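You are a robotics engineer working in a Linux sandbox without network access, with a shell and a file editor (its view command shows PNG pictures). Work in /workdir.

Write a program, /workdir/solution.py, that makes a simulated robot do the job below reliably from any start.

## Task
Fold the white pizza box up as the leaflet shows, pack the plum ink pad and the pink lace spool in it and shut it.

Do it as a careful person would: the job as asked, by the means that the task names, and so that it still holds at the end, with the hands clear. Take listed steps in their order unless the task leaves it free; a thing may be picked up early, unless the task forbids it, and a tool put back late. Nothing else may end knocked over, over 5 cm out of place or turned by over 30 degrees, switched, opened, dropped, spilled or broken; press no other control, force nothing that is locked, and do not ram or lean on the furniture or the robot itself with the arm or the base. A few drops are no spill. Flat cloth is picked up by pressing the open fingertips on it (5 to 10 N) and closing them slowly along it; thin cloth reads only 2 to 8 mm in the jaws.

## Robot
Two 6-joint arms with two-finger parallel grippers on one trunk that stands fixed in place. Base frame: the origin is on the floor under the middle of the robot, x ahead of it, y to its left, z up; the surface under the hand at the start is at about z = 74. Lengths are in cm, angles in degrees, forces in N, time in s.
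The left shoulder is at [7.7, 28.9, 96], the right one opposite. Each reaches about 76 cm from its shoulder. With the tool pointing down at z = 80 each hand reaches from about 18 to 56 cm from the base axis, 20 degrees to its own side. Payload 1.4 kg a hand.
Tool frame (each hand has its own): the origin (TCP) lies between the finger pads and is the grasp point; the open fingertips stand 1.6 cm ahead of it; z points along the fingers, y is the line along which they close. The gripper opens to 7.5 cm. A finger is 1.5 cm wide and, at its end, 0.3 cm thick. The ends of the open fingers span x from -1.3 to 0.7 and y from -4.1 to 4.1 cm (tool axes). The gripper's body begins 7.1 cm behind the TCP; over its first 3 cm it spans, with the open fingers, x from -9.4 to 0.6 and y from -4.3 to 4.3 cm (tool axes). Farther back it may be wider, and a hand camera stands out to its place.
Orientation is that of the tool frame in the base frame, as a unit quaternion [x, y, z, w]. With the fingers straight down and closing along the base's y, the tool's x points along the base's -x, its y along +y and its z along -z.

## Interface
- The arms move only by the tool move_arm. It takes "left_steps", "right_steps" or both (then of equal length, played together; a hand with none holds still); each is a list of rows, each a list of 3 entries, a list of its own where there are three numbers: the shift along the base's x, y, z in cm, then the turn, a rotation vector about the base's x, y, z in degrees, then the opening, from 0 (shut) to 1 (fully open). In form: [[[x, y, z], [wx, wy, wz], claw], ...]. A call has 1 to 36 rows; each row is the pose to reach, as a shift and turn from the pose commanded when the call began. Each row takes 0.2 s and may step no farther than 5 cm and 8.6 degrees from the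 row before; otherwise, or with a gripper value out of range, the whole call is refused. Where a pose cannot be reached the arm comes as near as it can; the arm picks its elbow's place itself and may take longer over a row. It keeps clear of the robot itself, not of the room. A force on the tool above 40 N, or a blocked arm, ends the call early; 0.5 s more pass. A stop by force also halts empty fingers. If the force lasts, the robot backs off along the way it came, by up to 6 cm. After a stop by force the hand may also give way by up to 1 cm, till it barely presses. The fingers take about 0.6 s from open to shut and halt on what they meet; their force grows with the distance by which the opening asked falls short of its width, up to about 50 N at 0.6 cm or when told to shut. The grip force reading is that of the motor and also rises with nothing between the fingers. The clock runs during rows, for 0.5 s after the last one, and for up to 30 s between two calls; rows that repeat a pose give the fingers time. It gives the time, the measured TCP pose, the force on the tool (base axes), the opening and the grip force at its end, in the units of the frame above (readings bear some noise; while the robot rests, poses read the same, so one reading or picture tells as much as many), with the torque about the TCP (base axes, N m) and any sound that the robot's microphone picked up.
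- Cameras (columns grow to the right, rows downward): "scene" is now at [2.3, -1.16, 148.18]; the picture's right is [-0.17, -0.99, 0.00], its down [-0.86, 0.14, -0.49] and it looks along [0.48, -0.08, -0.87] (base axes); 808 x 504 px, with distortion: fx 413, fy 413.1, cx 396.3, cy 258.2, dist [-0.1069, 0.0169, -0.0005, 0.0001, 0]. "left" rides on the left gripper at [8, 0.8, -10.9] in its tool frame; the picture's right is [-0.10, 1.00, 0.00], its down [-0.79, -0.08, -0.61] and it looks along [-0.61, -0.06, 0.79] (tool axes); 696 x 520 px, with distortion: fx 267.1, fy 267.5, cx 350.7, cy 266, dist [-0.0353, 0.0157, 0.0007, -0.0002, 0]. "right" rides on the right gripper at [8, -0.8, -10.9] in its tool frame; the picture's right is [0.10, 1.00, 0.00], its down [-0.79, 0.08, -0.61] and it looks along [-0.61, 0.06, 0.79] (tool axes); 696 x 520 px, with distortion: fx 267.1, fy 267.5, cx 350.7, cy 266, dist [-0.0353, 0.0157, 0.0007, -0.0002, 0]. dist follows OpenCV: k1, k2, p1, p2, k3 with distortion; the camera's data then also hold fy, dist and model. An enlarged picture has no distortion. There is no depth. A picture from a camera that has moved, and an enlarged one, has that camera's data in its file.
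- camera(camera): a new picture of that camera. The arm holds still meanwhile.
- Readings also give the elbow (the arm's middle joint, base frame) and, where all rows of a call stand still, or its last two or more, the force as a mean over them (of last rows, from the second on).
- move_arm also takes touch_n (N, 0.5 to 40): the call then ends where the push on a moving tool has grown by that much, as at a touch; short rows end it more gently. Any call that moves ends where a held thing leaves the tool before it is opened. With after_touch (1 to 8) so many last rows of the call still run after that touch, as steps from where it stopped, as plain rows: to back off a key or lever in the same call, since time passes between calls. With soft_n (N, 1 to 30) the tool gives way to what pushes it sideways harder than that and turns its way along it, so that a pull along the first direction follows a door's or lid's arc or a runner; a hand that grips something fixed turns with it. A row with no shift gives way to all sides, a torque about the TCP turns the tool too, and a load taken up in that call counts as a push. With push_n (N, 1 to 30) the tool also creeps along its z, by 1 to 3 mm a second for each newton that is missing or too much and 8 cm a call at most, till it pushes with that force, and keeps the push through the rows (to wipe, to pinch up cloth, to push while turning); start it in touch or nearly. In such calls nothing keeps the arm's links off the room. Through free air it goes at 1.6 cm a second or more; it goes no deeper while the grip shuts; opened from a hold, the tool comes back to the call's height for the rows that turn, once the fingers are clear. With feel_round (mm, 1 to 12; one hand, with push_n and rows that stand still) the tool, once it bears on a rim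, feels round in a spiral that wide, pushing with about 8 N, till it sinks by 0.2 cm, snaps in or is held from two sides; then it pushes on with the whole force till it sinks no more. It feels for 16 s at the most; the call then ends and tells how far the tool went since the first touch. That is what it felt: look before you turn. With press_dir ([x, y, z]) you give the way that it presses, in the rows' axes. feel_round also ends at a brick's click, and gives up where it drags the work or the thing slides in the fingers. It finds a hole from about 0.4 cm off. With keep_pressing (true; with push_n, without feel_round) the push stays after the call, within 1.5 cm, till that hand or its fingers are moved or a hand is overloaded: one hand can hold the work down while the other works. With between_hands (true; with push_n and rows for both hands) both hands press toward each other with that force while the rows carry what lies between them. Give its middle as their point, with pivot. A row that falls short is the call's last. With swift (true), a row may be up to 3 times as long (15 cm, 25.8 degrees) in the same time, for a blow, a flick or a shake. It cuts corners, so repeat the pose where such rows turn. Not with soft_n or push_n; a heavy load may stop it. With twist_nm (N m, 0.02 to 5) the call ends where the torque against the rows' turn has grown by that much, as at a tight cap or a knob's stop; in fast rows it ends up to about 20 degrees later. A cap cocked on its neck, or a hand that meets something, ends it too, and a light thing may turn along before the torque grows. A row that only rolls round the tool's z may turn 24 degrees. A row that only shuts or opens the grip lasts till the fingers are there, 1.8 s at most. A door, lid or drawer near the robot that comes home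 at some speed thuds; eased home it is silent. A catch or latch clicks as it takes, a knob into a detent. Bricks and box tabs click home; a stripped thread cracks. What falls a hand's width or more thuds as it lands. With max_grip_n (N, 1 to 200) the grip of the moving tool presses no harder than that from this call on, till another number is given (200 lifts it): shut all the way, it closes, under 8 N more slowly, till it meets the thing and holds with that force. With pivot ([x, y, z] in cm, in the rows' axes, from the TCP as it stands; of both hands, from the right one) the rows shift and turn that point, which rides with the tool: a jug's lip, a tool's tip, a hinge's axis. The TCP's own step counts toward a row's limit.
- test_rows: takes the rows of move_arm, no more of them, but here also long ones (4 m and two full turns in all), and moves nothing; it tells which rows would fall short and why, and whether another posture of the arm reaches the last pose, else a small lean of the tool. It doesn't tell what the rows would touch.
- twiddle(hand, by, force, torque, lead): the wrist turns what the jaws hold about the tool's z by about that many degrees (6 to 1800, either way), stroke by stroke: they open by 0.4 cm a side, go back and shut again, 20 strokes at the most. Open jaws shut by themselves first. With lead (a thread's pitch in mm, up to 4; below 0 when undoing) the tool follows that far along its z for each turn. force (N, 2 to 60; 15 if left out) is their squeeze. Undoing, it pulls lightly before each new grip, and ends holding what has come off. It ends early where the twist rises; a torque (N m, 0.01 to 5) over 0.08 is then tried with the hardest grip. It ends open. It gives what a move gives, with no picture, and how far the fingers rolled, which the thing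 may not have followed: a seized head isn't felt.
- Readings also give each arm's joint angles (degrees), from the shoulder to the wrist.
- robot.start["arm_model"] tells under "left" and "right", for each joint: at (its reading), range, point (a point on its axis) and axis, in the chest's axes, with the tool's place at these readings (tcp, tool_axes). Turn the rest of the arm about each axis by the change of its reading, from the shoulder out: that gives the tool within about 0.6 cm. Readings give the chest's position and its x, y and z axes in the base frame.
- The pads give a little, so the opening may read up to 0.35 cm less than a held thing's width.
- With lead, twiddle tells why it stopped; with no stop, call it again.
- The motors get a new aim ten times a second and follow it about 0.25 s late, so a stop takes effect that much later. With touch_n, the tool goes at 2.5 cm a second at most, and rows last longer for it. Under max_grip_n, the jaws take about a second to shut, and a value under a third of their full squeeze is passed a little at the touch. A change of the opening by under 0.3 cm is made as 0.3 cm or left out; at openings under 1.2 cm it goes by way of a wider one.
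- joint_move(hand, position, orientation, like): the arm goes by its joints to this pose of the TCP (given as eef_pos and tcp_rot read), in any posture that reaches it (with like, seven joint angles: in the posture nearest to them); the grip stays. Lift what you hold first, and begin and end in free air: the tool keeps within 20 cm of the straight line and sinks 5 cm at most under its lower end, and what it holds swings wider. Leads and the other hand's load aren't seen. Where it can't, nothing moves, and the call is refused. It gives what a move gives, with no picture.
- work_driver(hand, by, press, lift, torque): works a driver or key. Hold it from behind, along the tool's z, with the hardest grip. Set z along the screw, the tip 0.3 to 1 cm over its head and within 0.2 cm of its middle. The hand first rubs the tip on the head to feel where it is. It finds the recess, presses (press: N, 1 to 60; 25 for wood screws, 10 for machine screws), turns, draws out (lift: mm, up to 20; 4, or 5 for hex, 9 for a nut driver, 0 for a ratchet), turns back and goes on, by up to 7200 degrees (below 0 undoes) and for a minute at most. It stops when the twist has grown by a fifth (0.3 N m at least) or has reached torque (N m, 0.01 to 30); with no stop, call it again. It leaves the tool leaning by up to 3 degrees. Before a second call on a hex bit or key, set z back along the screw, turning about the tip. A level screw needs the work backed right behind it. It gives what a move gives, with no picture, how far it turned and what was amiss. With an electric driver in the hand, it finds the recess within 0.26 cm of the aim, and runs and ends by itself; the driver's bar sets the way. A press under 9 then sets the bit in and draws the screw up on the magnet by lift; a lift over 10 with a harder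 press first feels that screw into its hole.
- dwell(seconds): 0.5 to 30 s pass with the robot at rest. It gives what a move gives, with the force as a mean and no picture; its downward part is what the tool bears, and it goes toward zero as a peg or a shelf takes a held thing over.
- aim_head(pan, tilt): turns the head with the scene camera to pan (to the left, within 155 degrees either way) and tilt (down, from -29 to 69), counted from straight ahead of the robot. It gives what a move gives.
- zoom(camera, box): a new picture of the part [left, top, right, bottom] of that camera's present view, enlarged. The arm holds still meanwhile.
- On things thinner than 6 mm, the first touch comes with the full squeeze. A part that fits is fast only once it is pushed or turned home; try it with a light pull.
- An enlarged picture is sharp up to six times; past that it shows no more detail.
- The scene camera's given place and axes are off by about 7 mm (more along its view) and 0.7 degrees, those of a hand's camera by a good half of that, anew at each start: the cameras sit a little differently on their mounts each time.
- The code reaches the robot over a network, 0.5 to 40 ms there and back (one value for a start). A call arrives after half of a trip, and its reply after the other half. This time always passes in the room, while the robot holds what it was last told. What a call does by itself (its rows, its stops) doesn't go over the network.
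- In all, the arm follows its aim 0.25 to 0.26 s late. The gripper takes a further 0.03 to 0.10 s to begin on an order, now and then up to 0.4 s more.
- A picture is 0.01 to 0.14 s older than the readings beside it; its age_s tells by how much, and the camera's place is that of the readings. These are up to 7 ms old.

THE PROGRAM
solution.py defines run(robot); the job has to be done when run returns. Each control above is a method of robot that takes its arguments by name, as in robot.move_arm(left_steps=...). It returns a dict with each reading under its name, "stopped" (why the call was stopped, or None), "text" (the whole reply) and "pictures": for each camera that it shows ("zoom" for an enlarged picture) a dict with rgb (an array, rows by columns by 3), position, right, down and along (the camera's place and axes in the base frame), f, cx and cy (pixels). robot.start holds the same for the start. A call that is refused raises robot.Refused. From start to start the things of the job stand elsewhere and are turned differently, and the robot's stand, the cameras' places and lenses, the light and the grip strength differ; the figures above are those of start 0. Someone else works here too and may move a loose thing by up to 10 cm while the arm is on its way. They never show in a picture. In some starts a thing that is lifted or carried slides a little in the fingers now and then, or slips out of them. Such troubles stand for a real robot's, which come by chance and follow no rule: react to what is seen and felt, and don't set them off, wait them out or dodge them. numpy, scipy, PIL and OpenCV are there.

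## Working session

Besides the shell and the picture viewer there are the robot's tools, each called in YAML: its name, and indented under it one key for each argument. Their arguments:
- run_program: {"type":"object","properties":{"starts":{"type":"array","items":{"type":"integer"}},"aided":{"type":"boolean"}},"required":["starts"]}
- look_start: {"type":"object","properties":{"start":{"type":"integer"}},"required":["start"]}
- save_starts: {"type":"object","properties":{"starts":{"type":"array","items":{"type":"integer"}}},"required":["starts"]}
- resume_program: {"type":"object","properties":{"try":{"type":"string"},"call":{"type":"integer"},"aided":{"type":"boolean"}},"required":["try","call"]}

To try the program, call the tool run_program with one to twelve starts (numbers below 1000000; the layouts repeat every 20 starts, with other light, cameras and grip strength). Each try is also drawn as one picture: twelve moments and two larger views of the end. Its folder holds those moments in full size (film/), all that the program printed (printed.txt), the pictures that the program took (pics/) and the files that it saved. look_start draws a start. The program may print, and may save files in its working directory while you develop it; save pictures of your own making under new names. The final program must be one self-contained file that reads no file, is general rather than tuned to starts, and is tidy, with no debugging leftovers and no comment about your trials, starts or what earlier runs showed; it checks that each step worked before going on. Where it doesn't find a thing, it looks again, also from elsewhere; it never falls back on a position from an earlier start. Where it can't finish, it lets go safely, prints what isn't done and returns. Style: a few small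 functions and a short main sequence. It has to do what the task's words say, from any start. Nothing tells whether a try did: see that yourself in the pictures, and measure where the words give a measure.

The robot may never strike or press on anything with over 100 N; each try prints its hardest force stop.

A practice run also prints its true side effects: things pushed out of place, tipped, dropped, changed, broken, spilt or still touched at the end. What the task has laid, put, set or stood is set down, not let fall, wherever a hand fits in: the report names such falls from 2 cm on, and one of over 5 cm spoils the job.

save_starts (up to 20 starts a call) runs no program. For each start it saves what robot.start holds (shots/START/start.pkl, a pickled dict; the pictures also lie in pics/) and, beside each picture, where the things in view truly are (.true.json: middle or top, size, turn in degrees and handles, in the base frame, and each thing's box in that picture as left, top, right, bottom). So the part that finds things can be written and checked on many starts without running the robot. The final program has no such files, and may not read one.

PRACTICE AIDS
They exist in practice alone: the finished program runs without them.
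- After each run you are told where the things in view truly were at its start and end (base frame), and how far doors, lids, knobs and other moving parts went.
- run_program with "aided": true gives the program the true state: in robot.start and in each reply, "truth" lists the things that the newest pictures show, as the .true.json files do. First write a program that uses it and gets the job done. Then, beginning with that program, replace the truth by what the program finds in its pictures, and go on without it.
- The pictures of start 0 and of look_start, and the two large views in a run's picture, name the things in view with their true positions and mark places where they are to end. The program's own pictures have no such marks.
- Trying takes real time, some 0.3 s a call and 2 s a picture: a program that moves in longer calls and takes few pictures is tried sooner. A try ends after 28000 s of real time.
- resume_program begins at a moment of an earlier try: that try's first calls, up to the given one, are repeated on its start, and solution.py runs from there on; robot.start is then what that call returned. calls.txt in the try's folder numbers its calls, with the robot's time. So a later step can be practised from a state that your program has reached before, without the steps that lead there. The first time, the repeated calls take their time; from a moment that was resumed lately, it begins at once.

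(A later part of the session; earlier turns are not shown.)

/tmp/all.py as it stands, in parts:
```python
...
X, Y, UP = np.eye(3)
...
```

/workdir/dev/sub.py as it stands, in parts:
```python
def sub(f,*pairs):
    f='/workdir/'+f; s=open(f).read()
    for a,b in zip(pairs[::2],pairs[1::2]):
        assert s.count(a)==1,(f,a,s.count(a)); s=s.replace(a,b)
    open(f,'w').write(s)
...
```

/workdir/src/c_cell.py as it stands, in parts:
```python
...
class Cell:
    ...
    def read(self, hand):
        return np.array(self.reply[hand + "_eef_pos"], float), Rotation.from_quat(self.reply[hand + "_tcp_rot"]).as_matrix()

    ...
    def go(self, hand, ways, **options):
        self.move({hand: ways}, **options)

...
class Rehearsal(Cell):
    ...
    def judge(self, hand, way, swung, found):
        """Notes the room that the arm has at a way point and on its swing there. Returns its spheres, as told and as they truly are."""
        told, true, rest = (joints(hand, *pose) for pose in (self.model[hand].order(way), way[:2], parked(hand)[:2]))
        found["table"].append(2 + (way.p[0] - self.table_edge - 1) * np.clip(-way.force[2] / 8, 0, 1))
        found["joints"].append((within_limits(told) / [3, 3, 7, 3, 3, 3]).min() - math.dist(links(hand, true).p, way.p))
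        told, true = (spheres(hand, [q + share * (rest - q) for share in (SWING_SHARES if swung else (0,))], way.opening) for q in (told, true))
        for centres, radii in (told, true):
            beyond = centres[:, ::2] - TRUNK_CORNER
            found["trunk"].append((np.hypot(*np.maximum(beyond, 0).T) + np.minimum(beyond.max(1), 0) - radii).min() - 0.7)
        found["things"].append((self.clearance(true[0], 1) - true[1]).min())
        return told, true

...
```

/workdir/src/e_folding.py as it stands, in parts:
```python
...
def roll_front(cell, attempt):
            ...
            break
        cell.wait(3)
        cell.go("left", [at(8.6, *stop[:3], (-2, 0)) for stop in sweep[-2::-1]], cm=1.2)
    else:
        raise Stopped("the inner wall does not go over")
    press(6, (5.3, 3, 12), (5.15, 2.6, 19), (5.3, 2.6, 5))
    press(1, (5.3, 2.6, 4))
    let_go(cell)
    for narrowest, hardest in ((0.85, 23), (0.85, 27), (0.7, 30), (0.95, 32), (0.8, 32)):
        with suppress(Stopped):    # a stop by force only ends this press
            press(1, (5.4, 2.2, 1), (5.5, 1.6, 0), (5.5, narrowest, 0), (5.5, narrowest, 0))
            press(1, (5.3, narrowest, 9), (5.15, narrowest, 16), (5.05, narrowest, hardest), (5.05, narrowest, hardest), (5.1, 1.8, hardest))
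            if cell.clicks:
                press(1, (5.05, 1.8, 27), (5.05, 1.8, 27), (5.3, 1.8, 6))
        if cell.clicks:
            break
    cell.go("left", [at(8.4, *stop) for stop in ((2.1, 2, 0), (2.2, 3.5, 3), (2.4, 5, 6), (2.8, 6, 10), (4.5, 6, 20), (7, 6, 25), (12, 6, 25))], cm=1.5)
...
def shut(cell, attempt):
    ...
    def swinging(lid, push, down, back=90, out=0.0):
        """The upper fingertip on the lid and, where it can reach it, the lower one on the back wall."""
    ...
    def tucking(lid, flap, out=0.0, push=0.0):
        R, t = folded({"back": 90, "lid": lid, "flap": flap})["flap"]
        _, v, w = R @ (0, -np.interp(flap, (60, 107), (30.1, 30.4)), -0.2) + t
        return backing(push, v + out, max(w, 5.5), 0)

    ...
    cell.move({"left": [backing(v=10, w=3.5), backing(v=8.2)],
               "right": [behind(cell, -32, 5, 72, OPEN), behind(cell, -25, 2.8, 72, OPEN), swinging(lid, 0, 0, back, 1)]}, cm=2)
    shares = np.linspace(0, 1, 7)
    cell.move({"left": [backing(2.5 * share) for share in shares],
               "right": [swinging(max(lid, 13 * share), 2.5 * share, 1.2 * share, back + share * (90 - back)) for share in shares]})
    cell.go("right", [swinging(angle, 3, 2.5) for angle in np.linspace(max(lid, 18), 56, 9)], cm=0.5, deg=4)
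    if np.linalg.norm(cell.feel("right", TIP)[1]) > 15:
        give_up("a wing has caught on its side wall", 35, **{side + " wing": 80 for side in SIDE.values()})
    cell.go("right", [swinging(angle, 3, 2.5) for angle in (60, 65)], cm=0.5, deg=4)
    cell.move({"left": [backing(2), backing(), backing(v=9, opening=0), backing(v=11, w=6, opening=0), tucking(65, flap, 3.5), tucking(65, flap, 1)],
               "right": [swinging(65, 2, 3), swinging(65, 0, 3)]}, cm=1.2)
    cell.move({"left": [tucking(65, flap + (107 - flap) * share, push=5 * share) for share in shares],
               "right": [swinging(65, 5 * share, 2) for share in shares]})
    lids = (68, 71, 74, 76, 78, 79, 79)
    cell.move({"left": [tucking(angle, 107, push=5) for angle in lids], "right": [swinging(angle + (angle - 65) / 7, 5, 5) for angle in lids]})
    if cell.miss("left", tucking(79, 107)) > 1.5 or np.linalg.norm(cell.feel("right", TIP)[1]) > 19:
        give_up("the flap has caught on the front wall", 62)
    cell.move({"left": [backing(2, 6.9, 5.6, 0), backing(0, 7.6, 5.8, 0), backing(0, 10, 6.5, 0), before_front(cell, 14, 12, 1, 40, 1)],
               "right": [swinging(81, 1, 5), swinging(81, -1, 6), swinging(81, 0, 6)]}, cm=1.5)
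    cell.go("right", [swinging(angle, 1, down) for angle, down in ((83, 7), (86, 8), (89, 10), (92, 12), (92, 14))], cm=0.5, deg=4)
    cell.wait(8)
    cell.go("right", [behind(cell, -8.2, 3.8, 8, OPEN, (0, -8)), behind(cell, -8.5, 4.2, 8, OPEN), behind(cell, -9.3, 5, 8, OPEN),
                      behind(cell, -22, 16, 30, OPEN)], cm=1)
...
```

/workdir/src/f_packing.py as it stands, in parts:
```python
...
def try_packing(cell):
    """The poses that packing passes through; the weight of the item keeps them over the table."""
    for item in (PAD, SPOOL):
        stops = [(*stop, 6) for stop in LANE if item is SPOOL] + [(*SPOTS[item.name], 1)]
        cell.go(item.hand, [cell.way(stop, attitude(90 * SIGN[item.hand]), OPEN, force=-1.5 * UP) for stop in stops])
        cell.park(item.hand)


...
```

```bash
cd /workdir && cat > /tmp/tw.py <<'EOF'
exec(open('/workdir/dev/sub.py').read())
sub('src/e_folding.py',
'''    cell.go("right", [swinging(angle, 3, 2.5) for angle in (60, 65)], cm=0.5, deg=4)
''','''    ajar = 65 - 3 * min(attempt, 2)
    cell.go("right", [swinging(angle, 3, 2.5) for angle in (ajar / 2 + 28, ajar)], cm=0.5, deg=4)
''',
'''"right": [swinging(65, 2, 3), swinging(65, 0, 3)]}''','''"right": [swinging(ajar, 2, 3), swinging(ajar, 0, 3)]}''',
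'''"right": [swinging(65, 5 * share, 2) for share in shares]})''','''"right": [swinging(ajar, 5 * share, 2) for share in shares]})''',
'''[tucking(angle, 107, push=5) for angle in lids], "right": [swinging(angle + (angle - 65) / 7, 5, 5) for angle in lids]})''',
'''[tucking(angle, 107, push=4) for angle in lids], "right": [swinging(angle + (angle - 65) / 7, 4, 5) for angle in lids]})''',
'''((0.85, 23), (0.85, 27), (0.7, 30), (0.95, 32), (0.8, 32))''','''((0.85, 24), (0.85, 28), (0.8, 31), (0.95, 33), (0.8, 36))''')
sub('src/f_packing.py','force=-1.5 * UP','force=-4 * UP')
sub('src/c_cell.py','- radii).min() - 0.7)','- radii).min() - 1.1)')
EOF
python3 /tmp/tw.py && diff -r bak/src_097 src; cat dev/room.py; cat dev/b.py; cat dev/x3.py; cat dev/debug.py
```

```text
diff -r bak/src_097/c_cell.py src/c_cell.py
275c275
<             found["trunk"].append((np.hypot(*np.maximum(beyond, 0).T) + np.minimum(beyond.max(1), 0) - radii).min() - 0.7)
---
>             found["trunk"].append((np.hypot(*np.maximum(beyond, 0).T) + np.minimum(beyond.max(1), 0) - radii).min() - 1.1)
diff -r bak/src_097/e_folding.py src/e_folding.py
216c216
<     for narrowest, hardest in ((0.85, 23), (0.85, 27), (0.7, 30), (0.95, 32), (0.8, 32)):
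---
>     for narrowest, hardest in ((0.85, 24), (0.85, 28), (0.8, 31), (0.95, 33), (0.8, 36)):
425c425,426
<     cell.go("right", [swinging(angle, 3, 2.5) for angle in (60, 65)], cm=0.5, deg=4)
---
>     ajar = 65 - 3 * min(attempt, 2)
>     cell.go("right", [swinging(angle, 3, 2.5) for angle in (ajar / 2 + 28, ajar)], cm=0.5, deg=4)
427c428
<                "right": [swinging(65, 2, 3), swinging(65, 0, 3)]}, cm=1.2)
---
>                "right": [swinging(ajar, 2, 3), swinging(ajar, 0, 3)]}, cm=1.2)
429c430
<                "right": [swinging(65, 5 * share, 2) for share in shares]})
---
>                "right": [swinging(ajar, 5 * share, 2) for share in shares]})
431c432
<     cell.move({"left": [tucking(angle, 107, push=5) for angle in lids], "right": [swinging(angle + (angle - 65) / 7, 5, 5) for angle in lids]})
---
>     cell.move({"left": [tucking(angle, 107, push=4) for angle in lids], "right": [swinging(angle + (angle - 65) / 7, 4, 5) for angle in lids]})
diff -r bak/src_097/f_packing.py src/f_packing.py
154c154
<         cell.go(item.hand, [cell.way(stop, attitude(90 * SIGN[item.hand]), OPEN, force=-1.5 * UP) for stop in stops])
---
>         cell.go(item.hand, [cell.way(stop, attitude(90 * SIGN[item.hand]), OPEN, force=-4 * UP) for stop in stops])
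"""room.py pick [room] [models]: best places and margins of the steps in the hard rooms"""
__name__='x'
exec(open('/workdir/dev/load.py').read())
TAG='move the pink lace spool out of the way'
def models(which='21,22,23,24,26,28'):
    runs={'21':('088_start21',TAG),'22':('058_start22','ready'),'23':('084_start23',TAG),'24':('083_start24',TAG),'26':('088_start26',TAG),'28':('058_start28','ready')}
    return {k:cell_of(*runs[k]).model for k in which.split(',')}
def rooms():
    c=cell_of('088_start26',TAG); c.items={}; yield 'far table',c,(51.3,12.8,11)
    c=cell_of('088_start21',TAG); c.items={}; yield 'near leaflet',c,(33,0,22)
    c=cell_of('084_start23',TAG); c.items={}; yield 'layout 3',c,(33,-2,7)
def show(pick='.',only='',which='21,26'):
    S=states()
    for name,cell,start in rooms():
        if only not in name: continue
        out={}
        for key,model in models(which).items():
            cell.model=model; p=np.array(start,float)
            for st,ang in S:
                if not re.search(pick,st.what): continue
                cell.angles=dict(ang); cell.clicks=2*(ang['front']>85); cell.box=box_at(*p)
                r=Rehearsal(cell,partial(st.act,attempt=0)); q=r.best_place(); m=r.margins(q)
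                out.setdefault(st.what,[]).append(((' '.join(f'{v:.0f}' for v in q) if abs(q-p).max()>.01 else '=')+' '+' '.join(f'{k[:2]}{v:.1f}' for k,v in m.items() if v<1.2)).ljust(27)); p=q
        print(name,which)
        for k,v in out.items(): print('  ',k[:22].ljust(23),'|'.join(v))
if len(sys.argv)>1 and sys.argv[0].endswith('room.py'): show(*sys.argv[1:])
#!/usr/bin/env python3
"""b.py exp.py [rundir tag]: src + dev layer + experiment -> solution.py"""
import sys,glob,pickle,base64,zlib
src=''.join(open(f).read() for f in sorted(glob.glob('/workdir/src/*.py')))+open('/workdir/dev/debug.py').read()
state=None
if len(sys.argv)>2:
    blob=pickle.load(open(glob.glob(f'/workdir/runs/{sys.argv[2]}')[0]+'/marks.pkl','rb'))[sys.argv[3]]
    state=base64.b64encode(blob); print('resume call',pickle.loads(zlib.decompress(blob))['calls'],len(state))
src+=f'STATE={state!r}\n'+open('/workdir/dev/'+sys.argv[1]).read()
compile(src,'solution.py','exec'); open('/workdir/solution.py','w').write(src)
def experiment(cell):
    DBG.verbose=-1
    try: prepare(cell); do_job(cell); print("ALL DONE", DBG.calls)
    except Unfinished as why: withdraw(cell); print("UNFINISHED", why, DBG.calls)


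# ================================================================ DEV LAYER
import pickle, base64, zlib, time, signal
np.set_printoptions(precision=2, suppress=True, linewidth=200)
NAMES = {"left side": "far", "right side": "near", "left front ear": "far front ear", "right front ear": "near front ear", "left back ear": "far back ear", "right back ear": "near back ear", "front wall": "front", "wall top": "top", "inner wall": "inner", "back wall": "back", "lid": "lid", "lid flap": "flap", "left lid wing": "far wing", "right lid wing": "near wing"}
SHORT = lambda n: n if " " not in n else "".join(w[0] for w in n.split())
class DBG: calls = 0; log = []; marks = {}; told = {}; verbose = 0; lines = []; looks = []
def say(*a, level=0):
    s = re.sub(r"\[ +", "[", re.sub(" +", " ", " ".join(map(str, a))))
    DBG.lines.append(s)
    if level <= DBG.verbose: print(s)
def truth(cell):
    t = cell.reply.get("truth") or []
    return {x["name"].replace("white pizza box ", ""): x for x in (t["things"] if isinstance(t, dict) else t)}
def true_place(cell):
    b = truth(cell).get("white pizza box")
    return None if not b or "centre" not in b else np.array([*b["centre"][:2], (b["yaw"] + 360) % 360 - 180, b["tilt"]])
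def true_angles(cell):
    T = truth(cell); return {v: T[k]["now"] for k, v in NAMES.items() if k in T and "now" in T[k]}
_call = Cell.call
def call(self, control, **k):
    r = _call(self, control, **k); DBG.calls += 1
    A = true_angles(self); ch = {n: a for n, a in A.items() if abs(a - DBG.told.get(n, 0)) >= 1.5}; DBG.told.update(ch)
    import traceback
    where = "<".join(f.name for f in traceback.extract_stack()[::-1] if f.name not in ("call", "play", "move", "go", "<module>", "<lambda>", "run", "achieve", "try_step", "look_", "do_job", "experiment", "persist", "prepare", "touch_", "bear_") and "solution" in f.filename)[:26]
    DBG.log.append((DBG.calls, control, where, dict(self.aim), {a: b for a, b in r.items() if a not in ("pictures", "arm_model")}))
    heard = [l for l in r["text"].split("\n") if "heard" in l]
    if control == "move_arm":
        s = f"#{DBG.calls} {where}"
        for h in HANDS:
            if h + "_steps" in k and self.read(h)[0][2] < 90: s += f" {h[0].upper()}{self.box[1].T @ (self.model[h].tool(joints(h, *self.read(h)))[0] - self.box[0])}|{np.linalg.norm(r[h + '_wrist_force']):.0f} w{self.width(h):.1f}"
        say(s, true_place(self), *(f"{SHORT(n)}={a:.0f}" for n, a in ch.items()), *heard, level=2)
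    if r["stopped"] or "out of reach" in r["text"]: say(f"#{DBG.calls} {where} STOP", (r["stopped"] or "")[:110], [l[:150] for l in r["text"].split("\n") if "out of reach" in l], level=1 if "left the tool" in (r["stopped"] or "") else 0)
    return r
Cell.call = call
_fit = fit_box
_play = Cell.play
def play(self, rows, options):
    left = _play(self, rows, options)
    if DBG.lines and re.match(r"#\d+ (raise_side|lift_edge|hold_down)", DBG.lines[-1]):
        h = next(iter(rows[0])); DBG.lines[-1] += re.sub(" +", " ", f" F{np.round(self.box[1].T @ self.feel(h, TIP)[1], 1)}")
    return left
Cell.play = play
def fit_box(*a):
    out = _fit(*a); DBG.fit = out[2]; DBG.looks.append((DBG.calls, a[0].p, a[0].R, a[3:], out)); return out
_look = Cell.look
def look_(self, *free, **expected):
    try: return _look(self, *free, **expected)
    finally:
        A, tp = true_angles(self), true_place(self)
        say(f"#{DBG.calls} look", np.round(place_of(self.box), 1), "" if tp is None else np.round(place_of(self.box) - tp[:3], 1), f"fit {DBG.fit:.2f}", *(f"{SHORT(n)}={self.angles[n]:.0f}" + (f"/{A[n]:.0f}" if n in A else "") for n in (*free, *expected)), level=1)
Cell.look = look_
_touch = Cell.touch
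def touch_(self, hand, way):
    z = self.model[hand].x[2]; _touch(self, hand, way); say(f"touch {hand} {self.model[hand].x[2] - z:.2f}", level=1)
Cell.touch = touch_
def mark(cell, tag):
    d = {k: v for k, v in cell.__dict__.items() if k not in ("robot", "reply", "model", "eye", "items")}
    d.update(x={h: (m.x, 0) for h, m in cell.model.items()}, eye={**cell.eye.__dict__, "image": None}, items={n: p for n, (_, p) in cell.items.items()}, calls=DBG.calls, pinch=bool(cell.pinch), hold=None, in_hand=None)
    DBG.marks[tag] = zlib.compress(pickle.dumps(d)); say("MARK", tag, DBG.calls, level=1)
def restore(cell, blob):
    d = pickle.loads(zlib.decompress(blob))
    for h, (x, droop) in d.pop("x").items(): cell.model[h].x = x
    cell.eye = Camera.__new__(Camera); cell.eye.__dict__.update(d.pop("eye"), image=np.zeros((504, 808, 3), np.float32))
    cell.items = {n: (PAD if n == PAD.name else SPOOL, p) for n, p in d.pop("items").items()}
    DBG.calls = d.pop("calls"); cell.__dict__.update(d)
    cell.pinch = on_wall(cell) if d.get("pinch") or d.get("pinching") else None
    return cell
def flush():
    pickle.dump(DBG.marks, open("marks.pkl", "wb")); pickle.dump((DBG.log, DBG.looks), open("log.pkl", "wb")); open("trace.txt", "w").write("\n".join(DBG.lines))
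_Stopped_init = Stopped.__init__
def _stopped(self, *a): _Stopped_init(self, *a); say("Stopped:", str(a[0])[:60])
Stopped.__init__ = _stopped
_try_step = try_step
class Enough(Exception): pass
DBG.until = None
def try_step(cell, step, *a):
    n = DBG.calls
    why = _try_step(cell, step, *a)
    A = true_angles(cell)
    say(f"== {step.what} #{n}-{DBG.calls} at", np.round(place_of(cell.box)), *(f"{SHORT(k)}={cell.angles[k]:.0f}" + (f"/{A[k]:.0f}" if k in A else "") for k in dict.fromkeys("+".join(step.limits).split("+"))), "" if is_done(cell, step) else "NOT DONE")
    mark(cell, step.what if is_done(cell, step) else f"failed {DBG.calls}")
    if DBG.until and DBG.until in step.what and is_done(cell, step): raise Enough()
    return why
_persist = persist
def persist(cell, what, attempt):
    n = DBG.calls; _persist(cell, what, attempt); say(f"== {what} #{n}-{DBG.calls}", level=0 if "pack" in what or DBG.calls - n > 40 else 1); mark(cell, what)
    if DBG.until and DBG.until in what: raise Enough()
def run(robot):
    import resource; resource.setrlimit(resource.RLIMIT_CPU, (1500, 1500))
    DBG.calls = 0; DBG.log = []; DBG.marks = {}; DBG.told = {}; DBG.lines = []; DBG.looks = []
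    cell = Cell(robot); t = time.time()
    if STATE: restore(cell, base64.b64decode(STATE))
    try: experiment(cell)
    except (Unfinished, Stopped, Enough) as why: say("ENDED:", why)
    finally: say(f"calls {DBG.calls} real {time.time() - t:.0f}s"); flush()
```

```bash
cd /workdir && time python3 dev/room.py . '' 21,26 2>&1 | cut -c1-140
```

```text
far table 21,26
   crease the near side    44 9 9                     |44 12 8                    
   crease the far side     =                          |=                          
   bend the far side       =                          |40 9 -9                    
   stand the far side up   =                          |=                          
   stand the near side up  =                          |=                          
   fold the far front ear  =                          |=                          
   fold the near front ea  =                          |=                          
   fold the far back ear   41 7 1                     |40 5 -4                    
   fold the near back ear  =                          |=                          
   lift the front          =                          |=                          
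   raise the front wall    =                          |=                          
   lock the inner wall     =                          |=                          
   raise the back wall     =                          |=                          
   fold the near wing in   48 12 -6                   |47 10 -8                   
   fold the far wing in    41 10 -14                  |40 10 -17                  
   fold the flap in        40 7 -2                    |40 6 -7                    
   shut the lid            =                          |=                          
near leaflet 21,26
   crease the near side    35 -2 18                   |= ar1.1                    
   crease the far side     38 -5 10                   |37 0 10                    
   bend the far side       35 -2 6                    |32 3 -6                    
   stand the far side up   =                          |=                          
   stand the near side up  39 6 3                     |38 7 -0                    
   fold the far front ear  38 6 5                     |37 7 3                     
   fold the near front ea  =                          |=                          
   fold the far back ear   =                          |=                          
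   fold the near back ear  =                          |=                          
   lift the front          =                          |=                          
   raise the front wall    =                          |=                          
   lock the inner wall     = tr1.2                    |=                          
   raise the back wall     39 6 -0                    |38 7 -1                    
   fold the near wing in   41 18 4 th1.1 tr0.7        |41 19 3 tr1.1              
   fold the far wing in    38 12 -10                  |37 14 -13                  
   fold the flap in        38 9 -2                    |39 10 -2                   
   shut the lid            =                          |=                          
layout 3 21,26
   crease the near side    40 6 0                     |37 5 -10                   
   crease the far side     =                          |39 5 6                     
   bend the far side       =                          |39 6 -8                    
   stand the far side up   =                          |=                          
   stand the near side up  =                          |=                          
   fold the far front ear  =                          |=                          
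   fold the near front ea  =                          |=                          
   fold the far back ear   =                          |=                          
   fold the near back ear  =                          |40 6 0                     
   lift the front          =                          |=                          
   raise the front wall    =                          |=                          
   lock the inner wall     =                          |=                          
   raise the back wall     =                          |=                          
   fold the near wing in   48 11 -6                   |46 11 -7                   
   fold the far wing in    41 10 -14                  |40 10 -17                  
   fold the flap in        40 6 -2                    |41 7 -6                    
   shut the lid            =                          |=                          
real	1m43.606s
user	1m41.839s
sys	0m0.141s
```

```bash
cd /workdir && cp -r src bak/src_098 && python3 dev/b.py x3.py
```

```text
(no output)
```

run_program:
  starts: [40,41,42,50,52,66]
  aided: true

```text
start 40: the program ran to its end; ended at 1476 s after 544 calls; force stops 0; side effects: none; picture: runs/098_start40/film.png
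truly, at the start (base frame, cm): white pizza box middle [41.7, 3.4, 74.1], turned -176.0 degrees; plum ink pad middle [51.4, 29.0, 74.8], turned -57.0 degrees; white pizza box inside top [41.7, 3.2, 74.3], turned -176.0 degrees; pink lace spool middle [51.1, -40.3, 74.9], turned -86.0 degrees; white pizza box right lid wing middle [33.2, -17.7, 74.1], turned to 0.0 degrees (shut 90.0, open 0.0); white pizza box lid middle [43.2, -16.7, 74.1], turned to 0.0 degrees (shut 90.0, open 0.0); white pizza box right back ear middle [31.4, -7.7, 74.1], turned to 0.0 degrees (shut 90.0, open 0.0); white pizza box lid flap middle [43.9, -26.0, 74.1], turned to 0.0 degrees (shut 90.0, open 0.0); white pizza box back wall middle [42.5, -6.9, 74.1], turned to -0.0 degrees (shut 90.0, open 0.0); white pizza box left lid wing middle [53.2, -16.2, 74.1], turned to 0.0 degrees (shut 90.0, open 0.0); white pizza box right side middle [30.6, 2.6, 74.1], turned to 0.0 degrees (shut 90.0, open 0.0); white pizza box left back ear middle [53.5, -6.0, 74.1], turned to 0.0 degrees (shut 90.0, open 0.0); white pizza box left side middle [52.7, 4.2, 74.1], turned to 0.0 degrees (shut 90.0, open 0.0); white pizza box right front ear middle [29.9, 13.0, 74.1], turned to -0.0 degrees (shut 90.0, open 0.0); white pizza box front wall middle [40.9, 13.7, 74.1], turned to -0.0 degrees (shut 90.0, open 0.0); white pizza box inner wall middle [40.5, 19.1, 74.1], turned to 0.0 degrees (shut 90.0, open 0.0)
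truly, at the end (base frame, cm): white pizza box middle [44.4, 6.1, 74.1], turned -179.0 degrees; plum ink pad middle [47.1, 8.5, 75.1], turned -88.0 degrees; white pizza box wall top middle [44.3, 13.7, 79.0], turned to 86.4 degrees (shut 90.0, open 0.0); white pizza box front wall middle [44.3, 14.0, 76.6], turned to 89.4 degrees (shut 90.0, open 0.0); white pizza box inner wall middle [44.3, 13.3, 76.6], turned to 93.0 degrees (shut 90.0, open 0.0); white pizza box lid flap middle [44.3, 12.8, 76.3], turned to 84.4 degrees (shut 90.0, open 0.0); white pizza box right side middle [35.9, 5.9, 76.6], turned to 91.6 degrees (shut 90.0, open 0.0); white pizza box right lid wing middle [36.3, 5.4, 76.8], turned to 91.9 degrees (shut 90.0, open 0.0); pink t-shirt middle [66.5, 50.7, 76.2], its own corners (two of the hem, then the upper outer ends) [[68.8, 45.6, 74.3], [65.9, 51.1, 74.2], [72.7, 53.9, 74.1], [55.0, 46.3, 74.1]], the middle of its top edge [63.0, 55.2, 74.2], 22% lying open; white pizza box lid middle [44.5, 5.4, 78.6], turned to 95.0 degrees (shut 90.0, open 0.0)
truly, parts that move: white pizza box right lid wing turns from 90 (shut) to 0 (open) degrees: 0 at the start, 0 to 155.5 on the way, 91.9 at the end; white pizza box lid turns from 90 (shut) to 0 (open) degrees: 0 at the start, -0.9 to 95 on the way, 95 at the end; white pizza box right back ear turns from 90 (shut) to 0 (open) degrees: 0 at the start, -71.5 to 152 on the way, 90.1 at the end; white pizza box lid flap turns from 90 (shut) to 0 (open) degrees: 0 at the start, -10.3 to 103.1 on the way, 84.4 at the end; white pizza box back wall turns from 90 (shut) to 0 (open) degrees: -0 at the start, -1.5 to 90.6 on the way, 87.5 at the end; white pizza box left lid wing turns from 90 (shut)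 to 0 (open) degrees: 0 at the start, 0 to 153.4 on the way, 90.7 at the end; white pizza box right side turns from 90 (shut) to 0 (open) degrees: 0 at the start, 0 to 158.6 on the way, 91.6 at the end; white pizza box left back ear turns from 90 (shut) to 0 (open) degrees: 0 at the start, -72.1 to 152.5 on the way, 90.1 at the end
ALL DONE 544

start 41: the program ran to its end; ended at 1398 s after 552 calls; force stops 0; side effects: none; picture: runs/098_start41/film.png
truly, at the start (base frame, cm): white pizza box middle [31.8, -0.9, 74.1], turned -158.0 degrees; plum ink pad middle [32.3, 28.0, 74.8], turned -97.0 degrees; white pizza box inside top [31.9, -1.1, 74.3], turned -158.0 degrees; pink lace spool middle [35.2, -39.3, 74.9], turned -55.0 degrees; white pizza box lid middle [39.3, -19.6, 74.1], turned to 0.0 degrees (shut 90.0, open 0.0); white pizza box right lid wing middle [30.1, -23.7, 74.1], turned to 0.0 degrees (shut 90.0, open 0.0); white pizza box back wall middle [35.7, -10.5, 74.1], turned to -0.0 degrees (shut 90.0, open 0.0); white pizza box right back ear middle [25.4, -14.6, 74.1], turned to 0.0 degrees (shut 90.0, open 0.0); white pizza box lid flap middle [42.8, -28.3, 74.1], turned to 0.0 degrees (shut 90.0, open 0.0); white pizza box left lid wing middle [48.7, -16.2, 74.1], turned to 0.0 degrees (shut 90.0, open 0.0); white pizza box wall top middle [27.0, 11.2, 74.1], turned to -0.0 degrees (shut 90.0, open 0.0); white pizza box front wall middle [28.0, 8.6, 74.1], turned to -0.0 degrees (shut 90.0, open 0.0); white pizza box inner wall middle [25.9, 13.7, 74.1], turned to 0.0 degrees (shut 90.0, open 0.0); white pizza box left back ear middle [45.9, -6.4, 74.1], turned to 0.0 degrees (shut 90.0, open 0.0); white pizza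 box left front ear middle [38.2, 12.9, 74.1], turned to -0.0 degrees (shut 90.0, open 0.0); white pizza box right side middle [21.5, -5.1, 74.1], turned to 0.0 degrees (shut 90.0, open 0.0)
truly, at the end (base frame, cm): white pizza box middle [38.3, 3.0, 74.1], turned -175.0 degrees; plum ink pad middle [40.7, 5.4, 75.1], turned -84.0 degrees; pink t-shirt middle [51.5, 45.7, 76.2], its own corners (two of the hem, then the upper outer ends) [[53.8, 40.6, 74.3], [50.9, 46.1, 74.2], [57.7, 48.9, 74.1], [40.0, 41.3, 74.1]], the middle of its top edge [48.0, 50.2, 74.2], 22% lying open; white pizza box wall top middle [37.7, 10.6, 79.0], turned to 85.5 degrees (shut 90.0, open 0.0); white pizza box front wall middle [37.6, 10.9, 76.6], turned to 89.4 degrees (shut 90.0, open 0.0); white pizza box inner wall middle [37.7, 10.2, 76.6], turned to 93.6 degrees (shut 90.0, open 0.0); white pizza box lid flap middle [37.7, 9.7, 76.4], turned to 85.0 degrees (shut 90.0, open 0.0); white pizza box back wall middle [39.1, -5.0, 76.6], turned to 87.5 degrees (shut 90.0, open 0.0); white pizza box lid middle [38.4, 2.3, 78.7], turned to 94.7 degrees (shut 90.0, open 0.0); white pizza box right side middle [29.8, 2.2, 76.6], turned to 91.5 degrees (shut 90.0, open 0.0)
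truly, parts that move: white pizza box lid turns from 90 (shut) to 0 (open) degrees: 0 at the start, -0.4 to 94.7 on the way, 94.7 at the end; white pizza box right lid wing turns from 90 (shut) to 0 (open) degrees: 0 at the start, 0 to 154.3 on the way, 91.9 at the end; white pizza box back wall turns from 90 (shut) to 0 (open) degrees: -0 at the start, -1.4 to 90.6 on the way, 87.5 at the end; white pizza box right back ear turns from 90 (shut) to 0 (open) degrees: 0 at the start, -68 to 152.4 on the way, 89.5 at the end; white pizza box lid flap turns from 90 (shut) to 0 (open) degrees: 0 at the start, -8.3 to 110.7 on the way, 85 at the end; white pizza box left lid wing turns from 90 (shut) to 0 (open) degrees: 0 at the start, 0 to 154.7 on the way, 92.2 at the end; white pizza box wall top turns from 90 (shut) to 0 (open) degrees: -0 at the start, -0.1 to 88.9 on the way, 85.5 at the end; white pizza box front wall turns from 90 (shut) to 0 (open) degrees: -0 at the start, -1.2 to 91.5 on the way, 89.4 at the end
ALL DONE 552

start 42: the program ran to its end; ended at 1351 s after 510 calls; force stops 0; side effects: none; picture: runs/098_start42/film.png
truly, at the start (base frame, cm): white pizza box middle [30.9, -10.5, 74.1], turned 155.0 degrees; plum ink pad middle [36.0, 17.7, 74.8], turned -82.0 degrees; white pizza box inside top [30.8, -10.7, 74.3], turned 155.0 degrees; pink lace spool middle [31.5, -50.4, 74.9], turned -100.0 degrees; white pizza box right front ear middle [25.3, 3.6, 74.1], turned to -0.0 degrees (shut 90.0, open 0.0); white pizza box front wall middle [35.2, -1.2, 74.1], turned to -0.0 degrees (shut 90.0, open 0.0); white pizza box wall top middle [36.4, 1.3, 74.1], turned to -0.0 degrees (shut 90.0, open 0.0); white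 pizza box inner wall middle [37.5, 3.8, 74.1], turned to 0.0 degrees (shut 90.0, open 0.0); white pizza box right side middle [20.8, -5.9, 74.1], turned to 0.0 degrees (shut 90.0, open 0.0); white pizza box left lid wing middle [31.4, -33.3, 74.1], turned to 0.0 degrees (shut 90.0, open 0.0); white pizza box left back ear middle [36.5, -24.5, 74.1], turned to 0.0 degrees (shut 90.0, open 0.0); white pizza box lid middle [22.4, -28.8, 74.1], turned to -0.0 degrees (shut 90.0, open 0.0); white pizza box left front ear middle [45.3, -5.7, 74.1], turned to -0.0 degrees (shut 90.0, open 0.0); white pizza box back wall middle [26.5, -19.9, 74.1], turned to -0.0 degrees (shut 90.0, open 0.0); white pizza box right back ear middle [16.5, -15.2, 74.1], turned to 0.0 degrees (shut 90.0, open 0.0); white pizza box lid flap middle [18.4, -37.3, 74.1], turned to 0.0 degrees (shut 90.0, open 0.0)
truly, at the end (base frame, cm): white pizza box middle [42.6, 7.4, 74.1], turned -178.0 degrees; plum ink pad middle [45.1, 9.5, 75.1], turned -88.0 degrees; pink t-shirt middle [51.5, 40.7, 76.2], its own corners (two of the hem, then the upper outer ends) [[53.8, 35.6, 74.3], [50.9, 41.1, 74.2], [57.7, 43.9, 74.1], [40.0, 36.3, 74.1]], the middle of its top edge [48.0, 45.2, 74.2], 22% lying open; white pizza box wall top middle [42.3, 15.0, 79.0], turned to 87.8 degrees (shut 90.0, open 0.0); white pizza box front wall middle [42.3, 15.3, 76.6], turned to 89.4 degrees (shut 90.0, open 0.0); white pizza box inner wall middle [42.4, 14.6, 76.6], turned to 91.5 degrees (shut 90.0, open 0.0); white pizza box lid flap middle [42.4, 14.2, 76.3], turned to 84.5 degrees (shut 90.0, open 0.0); kit box leaflet middle [63.8, -23.7, 87.3], turned -79.0 degrees; white pizza box right side middle [34.0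, 7.1, 76.6], turned to 91.4 degrees (shut 90.0, open 0.0); white pizza box right lid wing middle [34.5, 6.7, 76.8], turned to 92.2 degrees (shut 90.0, open 0.0); white pizza box lid middle [42.6, 6.7, 78.6], turned to 95.0 degrees (shut 90.0, open 0.0); white pizza box left side middle [51.2, 7.7, 76.6], turned to 91.4 degrees (shut 90.0, open 0.0); white pizza box left lid wing middle [50.7, 7.2, 76.8], turned to 91.9 degrees (shut 90.0, open 0.0)
truly, parts that move: white pizza box right front ear turns from 90 (shut) to 0 (open) degrees: -0 at the start, -72.5 to 153 on the way, 89.6 at the end; white pizza box front wall turns from 90 (shut) to 0 (open) degrees: -0 at the start, -1.2 to 91.4 on the way, 89.4 at the end; white pizza box wall top turns from 90 (shut) to 0 (open) degrees: -0 at the start, -0.1 to 97.4 on the way, 87.8 at the end; white pizza box inner wall turns from 90 (shut) to 0 (open) degrees: 0 at the start, 0 to 109.2 on the way, 91.5 at the end; white pizza box right side turns from 90 (shut) to 0 (open) degrees: 0 at the start, 0 to 158.9 on the way, 91.4 at the end; white pizza box left lid wing turns from 90 (shut) to 0 (open) degrees: 0 at the start, 0 to 154.3 on the way, 91.9 at the end; white pizza box left back ear turns from 90 (shut) to 0 (open) degrees: 0 at the start, -71.2 to 152 on the way, 90.1 at the end; white pizza box lid turns from 90 (shut) to 0 (open) degrees: -0 at the start, -0.5 to 95 on the way, 95 at the end
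ALL DONE 510

start 50: the program ran to its end; ended at 1436 s after 543 calls; force stops 0; side effects: none; picture: runs/098_start50/film.png
truly, at the start (base frame, cm): white pizza box middle [28.1, 0.2, 74.1], turned -177.0 degrees; plum ink pad middle [35.9, 26.4, 74.8], turned -66.0 degrees; white pizza box inside top [28.1, 0.0, 74.3], turned -177.0 degrees; pink lace spool middle [32.1, -37.6, 74.9], turned -82.0 degrees; white pizza box front wall middle [27.6, 10.5, 74.1], turned to -0.0 degrees (shut 90.0, open 0.0); white pizza box wall top middle [27.4, 13.2, 74.1], turned to -0.0 degrees (shut 90.0, open 0.0); white pizza box left front ear middle [38.6, 11.2, 74.1], turned to -0.0 degrees (shut 90.0, open 0.0); white pizza box inner wall middle [27.3, 15.9, 74.1], turned to 0.0 degrees (shut 90.0, open 0.0); white pizza box left side middle [39.2, 0.7, 74.1], turned to 0.0 degrees (shut 90.0, open 0.0); white pizza box back wall middle [28.7, -10.2, 74.1], turned to -0.0 degrees (shut 90.0, open 0.0); white pizza box lid middle [29.2, -19.9, 74.1], turned to 0.0 degrees (shut 90.0, open 0.0); white pizza box right front ear middle [16.5, 10.1, 74.1], turned to -0.0 degrees (shut 90.0, open 0.0); white pizza box left back ear middle [39.7, -9.5, 74.1], turned to 0.0 degrees (shut 90.0, open 0.0); white pizza box left lid wing middle [39.2, -19.7, 74.1], turned to 0.0 degrees (shut 90.0, open 0.0); white pizza box right side middle [17.1, -0.4, 74.1], turned to 0.0 degrees (shut 90.0, open 0.0); white pizza box right back ear middle [17.6, -10.7, 74.1], turned to 0.0 degrees (shut 90.0, open 0.0)
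truly, at the end (base frame, cm): white pizza box middle [40.5, 5.2, 74.1], turned -174.0 degrees; plum ink pad middle [43.0, 7.5, 75.1], turned -84.0 degrees; pink t-shirt middle [51.5, 50.7, 76.2], its own corners (two of the hem, then the upper outer ends) [[53.8, 45.6, 74.3], [50.9, 51.1, 74.2], [57.7, 53.9, 74.1], [40.0, 46.3, 74.1]], the middle of its top edge [48.0, 55.2, 74.2], 22% lying open; white pizza box wall top middle [39.7, 12.8, 79.0], turned to 84.6 degrees (shut 90.0, open 0.0); white pizza box front wall middle [39.6, 13.1, 76.6], turned to 89.4 degrees (shut 90.0, open 0.0); white pizza box inner wall middle [39.7, 12.4, 76.6], turned to 94.5 degrees (shut 90.0, open 0.0); white pizza box lid flap middle [39.7, 12.0, 76.3], turned to 84.7 degrees (shut 90.0, open 0.0); white pizza box right side middle [31.9, 4.3, 76.6], turned to 91.6 degrees (shut 90.0, open 0.0); white pizza box lid middle [40.5, 4.5, 78.6], turned to 95.0 degrees (shut 90.0, open 0.0); white pizza box right lid wing middle [32.4, 3.9, 76.8], turned to 91.8 degrees (shut 90.0, open 0.0); white pizza box back wall middle [41.3, -2.7, 76.6], turned to 87.6 degrees (shut 90.0, open 0.0)
truly, parts that move: white pizza box front wall turns from 90 (shut) to 0 (open) degrees: -0 at the start, -0.2 to 91.4 on the way, 89.4 at the end; white pizza box wall top turns from 90 (shut) to 0 (open) degrees: -0 at the start, -0.1 to 86.6 on the way, 84.6 at the end; white pizza box left front ear turns from 90 (shut) to 0 (open) degrees: -0 at the start, -75.8 to 152.4 on the way, 89.6 at the end; white pizza box inner wall turns from 90 (shut) to 0 (open) degrees: 0 at the start, 0 to 117.4 on the way, 94.5 at the end; white pizza box left side turns from 90 (shut) to 0 (open) degrees: 0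 at the start, 0 to 159.9 on the way, 91.6 at the end; white pizza box back wall turns from 90 (shut) to 0 (open) degrees: -0 at the start, -1.4 to 90.6 on the way, 87.6 at the end; white pizza box lid turns from 90 (shut) to 0 (open) degrees: 0 at the start, -0.6 to 95 on the way, 95 at the end; white pizza box right front ear turns from 90 (shut) to 0 (open) degrees: -0 at the start, -65.9 to 153 on the way, 89.6 at the end
ALL DONE 543

start 52: the program ran to its end; ended at 1156 s after 442 calls; force stops 0; side effects: none; picture: runs/098_start52/film.png
truly, at the start (base frame, cm): white pizza box middle [43.2, 2.0, 74.1], turned -172.0 degrees; plum ink pad middle [53.0, 27.7, 74.8], turned -77.0 degrees; white pizza box inside top [43.2, 1.9, 74.3], turned -172.0 degrees; pink lace spool middle [51.9, -35.7, 74.9], turned -102.0 degrees; white pizza box right back ear middle [33.7, -9.7, 74.1], turned to 0.0 degrees (shut 90.0, open 0.0); white pizza box right lid wing middle [36.1, -19.6, 74.1], turned to 0.0 degrees (shut 90.0, open 0.0); white pizza box right side middle [32.2, 0.5, 74.1], turned to 0.0 degrees (shut 90.0, open 0.0); white pizza box back wall middle [44.7, -8.2, 74.1], turned to -0.0 degrees (shut 90.0, open 0.0); white pizza box lid middle [46.0, -17.9, 74.1], turned to 0.0 degrees (shut 90.0, open 0.0); white pizza box lid flap middle [47.4, -27.1, 74.1], turned to 0.0 degrees (shut 90.0, open 0.0); white pizza box right front ear middle [30.8, 10.9, 74.1], turned to -0.0 degrees (shut 90.0, open 0.0); white pizza box left lid wing middle [56.0, -16.8, 74.1], turned to 0.0 degrees (shut 90.0, open 0.0); white pizza box left back ear middle [55.6, -6.6, 74.1], turned to 0.0 degrees (shut 90.0, open 0.0); white pizza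 box front wall middle [41.7, 12.3, 74.1], turned to -0.0 degrees (shut 90.0, open 0.0); white pizza box left side middle [54.2, 3.6, 74.1], turned to 0.0 degrees (shut 90.0, open 0.0); white pizza box wall top middle [41.4, 15.0, 74.1], turned to -0.0 degrees (shut 90.0, open 0.0)
truly, at the end (base frame, cm): white pizza box middle [45.1, 6.8, 74.1], turned -175.0 degrees; plum ink pad middle [47.4, 9.1, 75.1], turned -85.0 degrees; white pizza box wall top middle [44.5, 14.3, 79.0], turned to 89.6 degrees (shut 90.0, open 0.0); white pizza box front wall middle [44.4, 14.7, 76.6], turned to 89.4 degrees (shut 90.0, open 0.0); white pizza box inner wall middle [44.5, 14.0, 76.6], turned to 90.2 degrees (shut 90.0, open 0.0); white pizza box lid flap middle [44.5, 13.5, 76.3], turned to 83.8 degrees (shut 90.0, open 0.0); pink t-shirt middle [66.5, 50.7, 76.2], its own corners (two of the hem, then the upper outer ends) [[68.8, 45.6, 74.3], [65.9, 51.1, 74.2], [72.7, 53.9, 74.1], [55.0, 46.3, 74.1]], the middle of its top edge [63.0, 55.2, 74.2], 22% lying open; white pizza box right side middle [36.5, 6.0, 76.6], turned to 91.4 degrees (shut 90.0, open 0.0); white pizza box right lid wing middle [37.0, 5.6, 76.8], turned to 91.4 degrees (shut 90.0, open 0.0); white pizza box lid middle [45.2, 6.0, 78.6], turned to 95.0 degrees (shut 90.0, open 0.0)
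truly, parts that move: white pizza box right back ear turns from 90 (shut) to 0 (open) degrees: 0 at the start, -75.6 to 152.2 on the way, 90 at the end; white pizza box right lid wing turns from 90 (shut) to 0 (open) degrees: 0 at the start, 0 to 154.5 on the way, 91.4 at the end; white pizza box right side turns from 90 (shut) to 0 (open) degrees: 0 at the start, 0 to 159.9 on the way, 91.4 at the end; white pizza box back wall turns from 90 (shut) to 0 (open) degrees: -0 at the start, -1.9 to 90.6 on the way, 87.5 at the end; white pizza box lid turns from 90 (shut) to 0 (open) degrees: 0 at the start, -0.3 to 95 on the way, 95 at the end; white pizza box lid flap turns from 90 (shut) to 0 (open) degrees: 0 at the start, -9.2 to 103.7 on the way, 83.8 at the end; white pizza box right front ear turns from 90 (shut) to 0 (open) degrees: -0 at the start, -75.6 to 152.5 on the way, 89.6 at the end; white pizza box left lid wing turns from 90 (shut) to 0 (open) degrees: 0 at the start, 0 to 153.4 on the way, 90.7 at the end
ALL DONE 442

start 66: the program ran to its end; ended at 1200 s after 469 calls; force stops 0; side effects: none; picture: runs/098_start66/film.png
truly, at the start (base frame, cm): white pizza box middle [51.2, 12.3, 74.1], turned -169.0 degrees; plum ink pad middle [57.1, 42.5, 74.8], turned -116.0 degrees; white pizza box inside top [51.2, 12.2, 74.3], turned -169.0 degrees; pink lace spool middle [50.6, -30.6, 74.9], turned -113.0 degrees; white pizza box inner wall middle [48.1, 27.8, 74.1], turned to 0.0 degrees (shut 90.0, open 0.0); white pizza box wall top middle [48.6, 25.2, 74.1], turned to -0.0 degrees (shut 90.0, open 0.0); white pizza box right front ear middle [38.3, 20.5, 74.1], turned to -0.0 degrees (shut 90.0, open 0.0);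 white pizza box front wall middle [49.1, 22.5, 74.1], turned to -0.0 degrees (shut 90.0, open 0.0); white pizza box right lid wing middle [45.3, -9.7, 74.1], turned to 0.0 degrees (shut 90.0, open 0.0)
truly, at the end (base frame, cm): white pizza box middle [41.5, 6.4, 74.1], turned -178.0 degrees; plum ink pad middle [44.1, 8.7, 75.1], turned 92.0 degrees; white pizza box wall top middle [41.3, 14.0, 79.0], turned to 88.3 degrees (shut 90.0, open 0.0); white pizza box front wall middle [41.2, 14.3, 76.6], turned to 89.4 degrees (shut 90.0, open 0.0); white pizza box inner wall middle [41.3, 13.6, 76.6], turned to 90.9 degrees (shut 90.0, open 0.0); white pizza box lid flap middle [41.3, 13.1, 76.4], turned to 84.9 degrees (shut 90.0, open 0.0); white pizza box right side middle [32.9, 6.1, 76.6], turned to 91.4 degrees (shut 90.0, open 0.0); white pizza box right lid wing middle [33.4, 5.7, 76.8], turned to 92.7 degrees (shut 90.0, open 0.0); white pizza box lid middle [41.5, 5.7, 78.7], turned to 94.7 degrees (shut 90.0, open 0.0)
truly, parts that move: white pizza box inner wall turns from 90 (shut) to 0 (open) degrees: 0 at the start, 0 to 110.5 on the way, 90.9 at the end; white pizza box wall top turns from 90 (shut) to 0 (open) degrees: -0 at the start, -0 to 97.9 on the way, 88.3 at the end; white pizza box right front ear turns from 90 (shut) to 0 (open) degrees: -0 at the start, -58.6 to 152.4 on the way, 89.6 at the end; white pizza box front wall turns from 90 (shut) to 0 (open) degrees: -0 at the start, -0.5 to 91.4 on the way, 89.4 at the end; white pizza box right lid wing turns from 90 (shut) to 0 (open) degrees: 0 at the start, 0 to 155.7 on the way, 92.7 at the end; white pizza box right side turns from 90 (shut) to 0 (open) degrees: 0 at the start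, 0 to 154.6 on the way, 91.4 at the end; white pizza box left front ear turns from 90 (shut) to 0 (open) degrees: -0 at the start, -73.6 to 152.6 on the way, 89.6 at the end; white pizza box lid flap turns from 90 (shut) to 0 (open) degrees: 0 at the start, -9.5 to 116.9 on the way, 84.9 at the end
ALL DONE 469
```

```bash
cd /workdir; for d in runs/098_*; do echo "## $d"; grep -h "Stopped\|STOP\|NOT DONE" $d/trace.txt | grep -v "left the tool" | cut -c1-170; grep -h "^==" $d/trace.txt | grep "pack\|out of the way\|measure" | tr '\n' ' '; echo; done
```

```text
## runs/098_start40
== stand the near side up #168-188 at [41. 6. 4.] near=88/88 NOT DONE
== lock the inner wall #311-354 at [39. 5. 8.] front=91/90 NOT DONE
== lock the inner wall #354-385 at [39. 4. 8.] front=90/90 NOT DONE
== lock the inner wall #385-414 at [39. 3. 7.] front=90/90 NOT DONE
== measure the left arm #7-37 == measure the right arm #37-67 == move the plum ink pad out of the way #67-79 == move the pink lace spool out of the way #79-80 == pack the plum ink pad #492-510 == pack the pink lace spool #510-525 == pack the plum ink pad #525-527 
## runs/098_start41
== stand the far side up #187-220 at [33. 0. 6.] far=79 NOT DONE
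#262 raise_side STOP ["right hand out of reach, approached as far as the arm can: row 27 (row 27: the arm would meet the robot's body; short by 0.4 cm and 0.0 degrees)"]
Stopped: out of reach, approached as far as the arm can: row 27 (row 
== stand the near side up #244-269 at [38. 12. -3.] near=23/24 NOT DONE
== measure the left arm #7-37 == measure the right arm #37-67 == move the plum ink pad out of the way #67-80 == move the pink lace spool out of the way #80-81 == pack the plum ink pad #490-509 == pack the pink lace spool #509-524 == pack the plum ink pad #524-526 
## runs/098_start42
#189 raise_side STOP ["right hand out of reach, approached as far as the arm can: row 26 (row 26: the arm would meet the robot's body; short by 1.6 cm and 0.0 degrees)"]
Stopped: out of reach, approached as far as the arm can: row 26 (row 
== stand the near side up #184-196 at [38. 5. -6.] near=23/23 NOT DONE
== stand the near side up #196-229 at [40. 10. -7.] near=14/62 NOT DONE
== measure the left arm #7-37 == measure the right arm #37-67 == move the plum ink pad out of the way #67-81 == move the pink lace spool out of the way #81-82 == pack the plum ink pad #456-475 == pack the pink lace spool #475-491 == pack the plum ink pad #491-493 
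## runs/098_start50
== stand the far side up #127-145 at [34. 1. 12.] far=14 NOT DONE
== stand the near side up #209-232 at [38. 11. 1.] near=88/88 NOT DONE
== lock the inner wall #364-403 at [38. 5. -5.] front=87/90 NOT DONE
Stopped: the plum ink pad is not in the fingers
== measure the left arm #7-37 == measure the right arm #37-67 == move the plum ink pad out of the way #67-79 == move the pink lace spool out of the way #79-80 == pack the plum ink pad #476-509 == pack the pink lace spool #509-524 == pack the plum ink pad #524-526 
## runs/098_start52
== measure the left arm #7-37 == measure the right arm #37-67 == move the plum ink pad out of the way #67-79 == move the pink lace spool out of the way #79-80 == pack the plum ink pad #390-408 == pack the pink lace spool #408-423 == pack the plum ink pad #423-425 
## runs/098_start66
== measure the left arm #7-37 == measure the right arm #37-67 == move the plum ink pad out of the way #67-68 == move the pink lace spool out of the way #68-69 == pack the plum ink pad #408-426 == pack the pink lace spool #426-441 == pack the plum ink pad #441-443 
```

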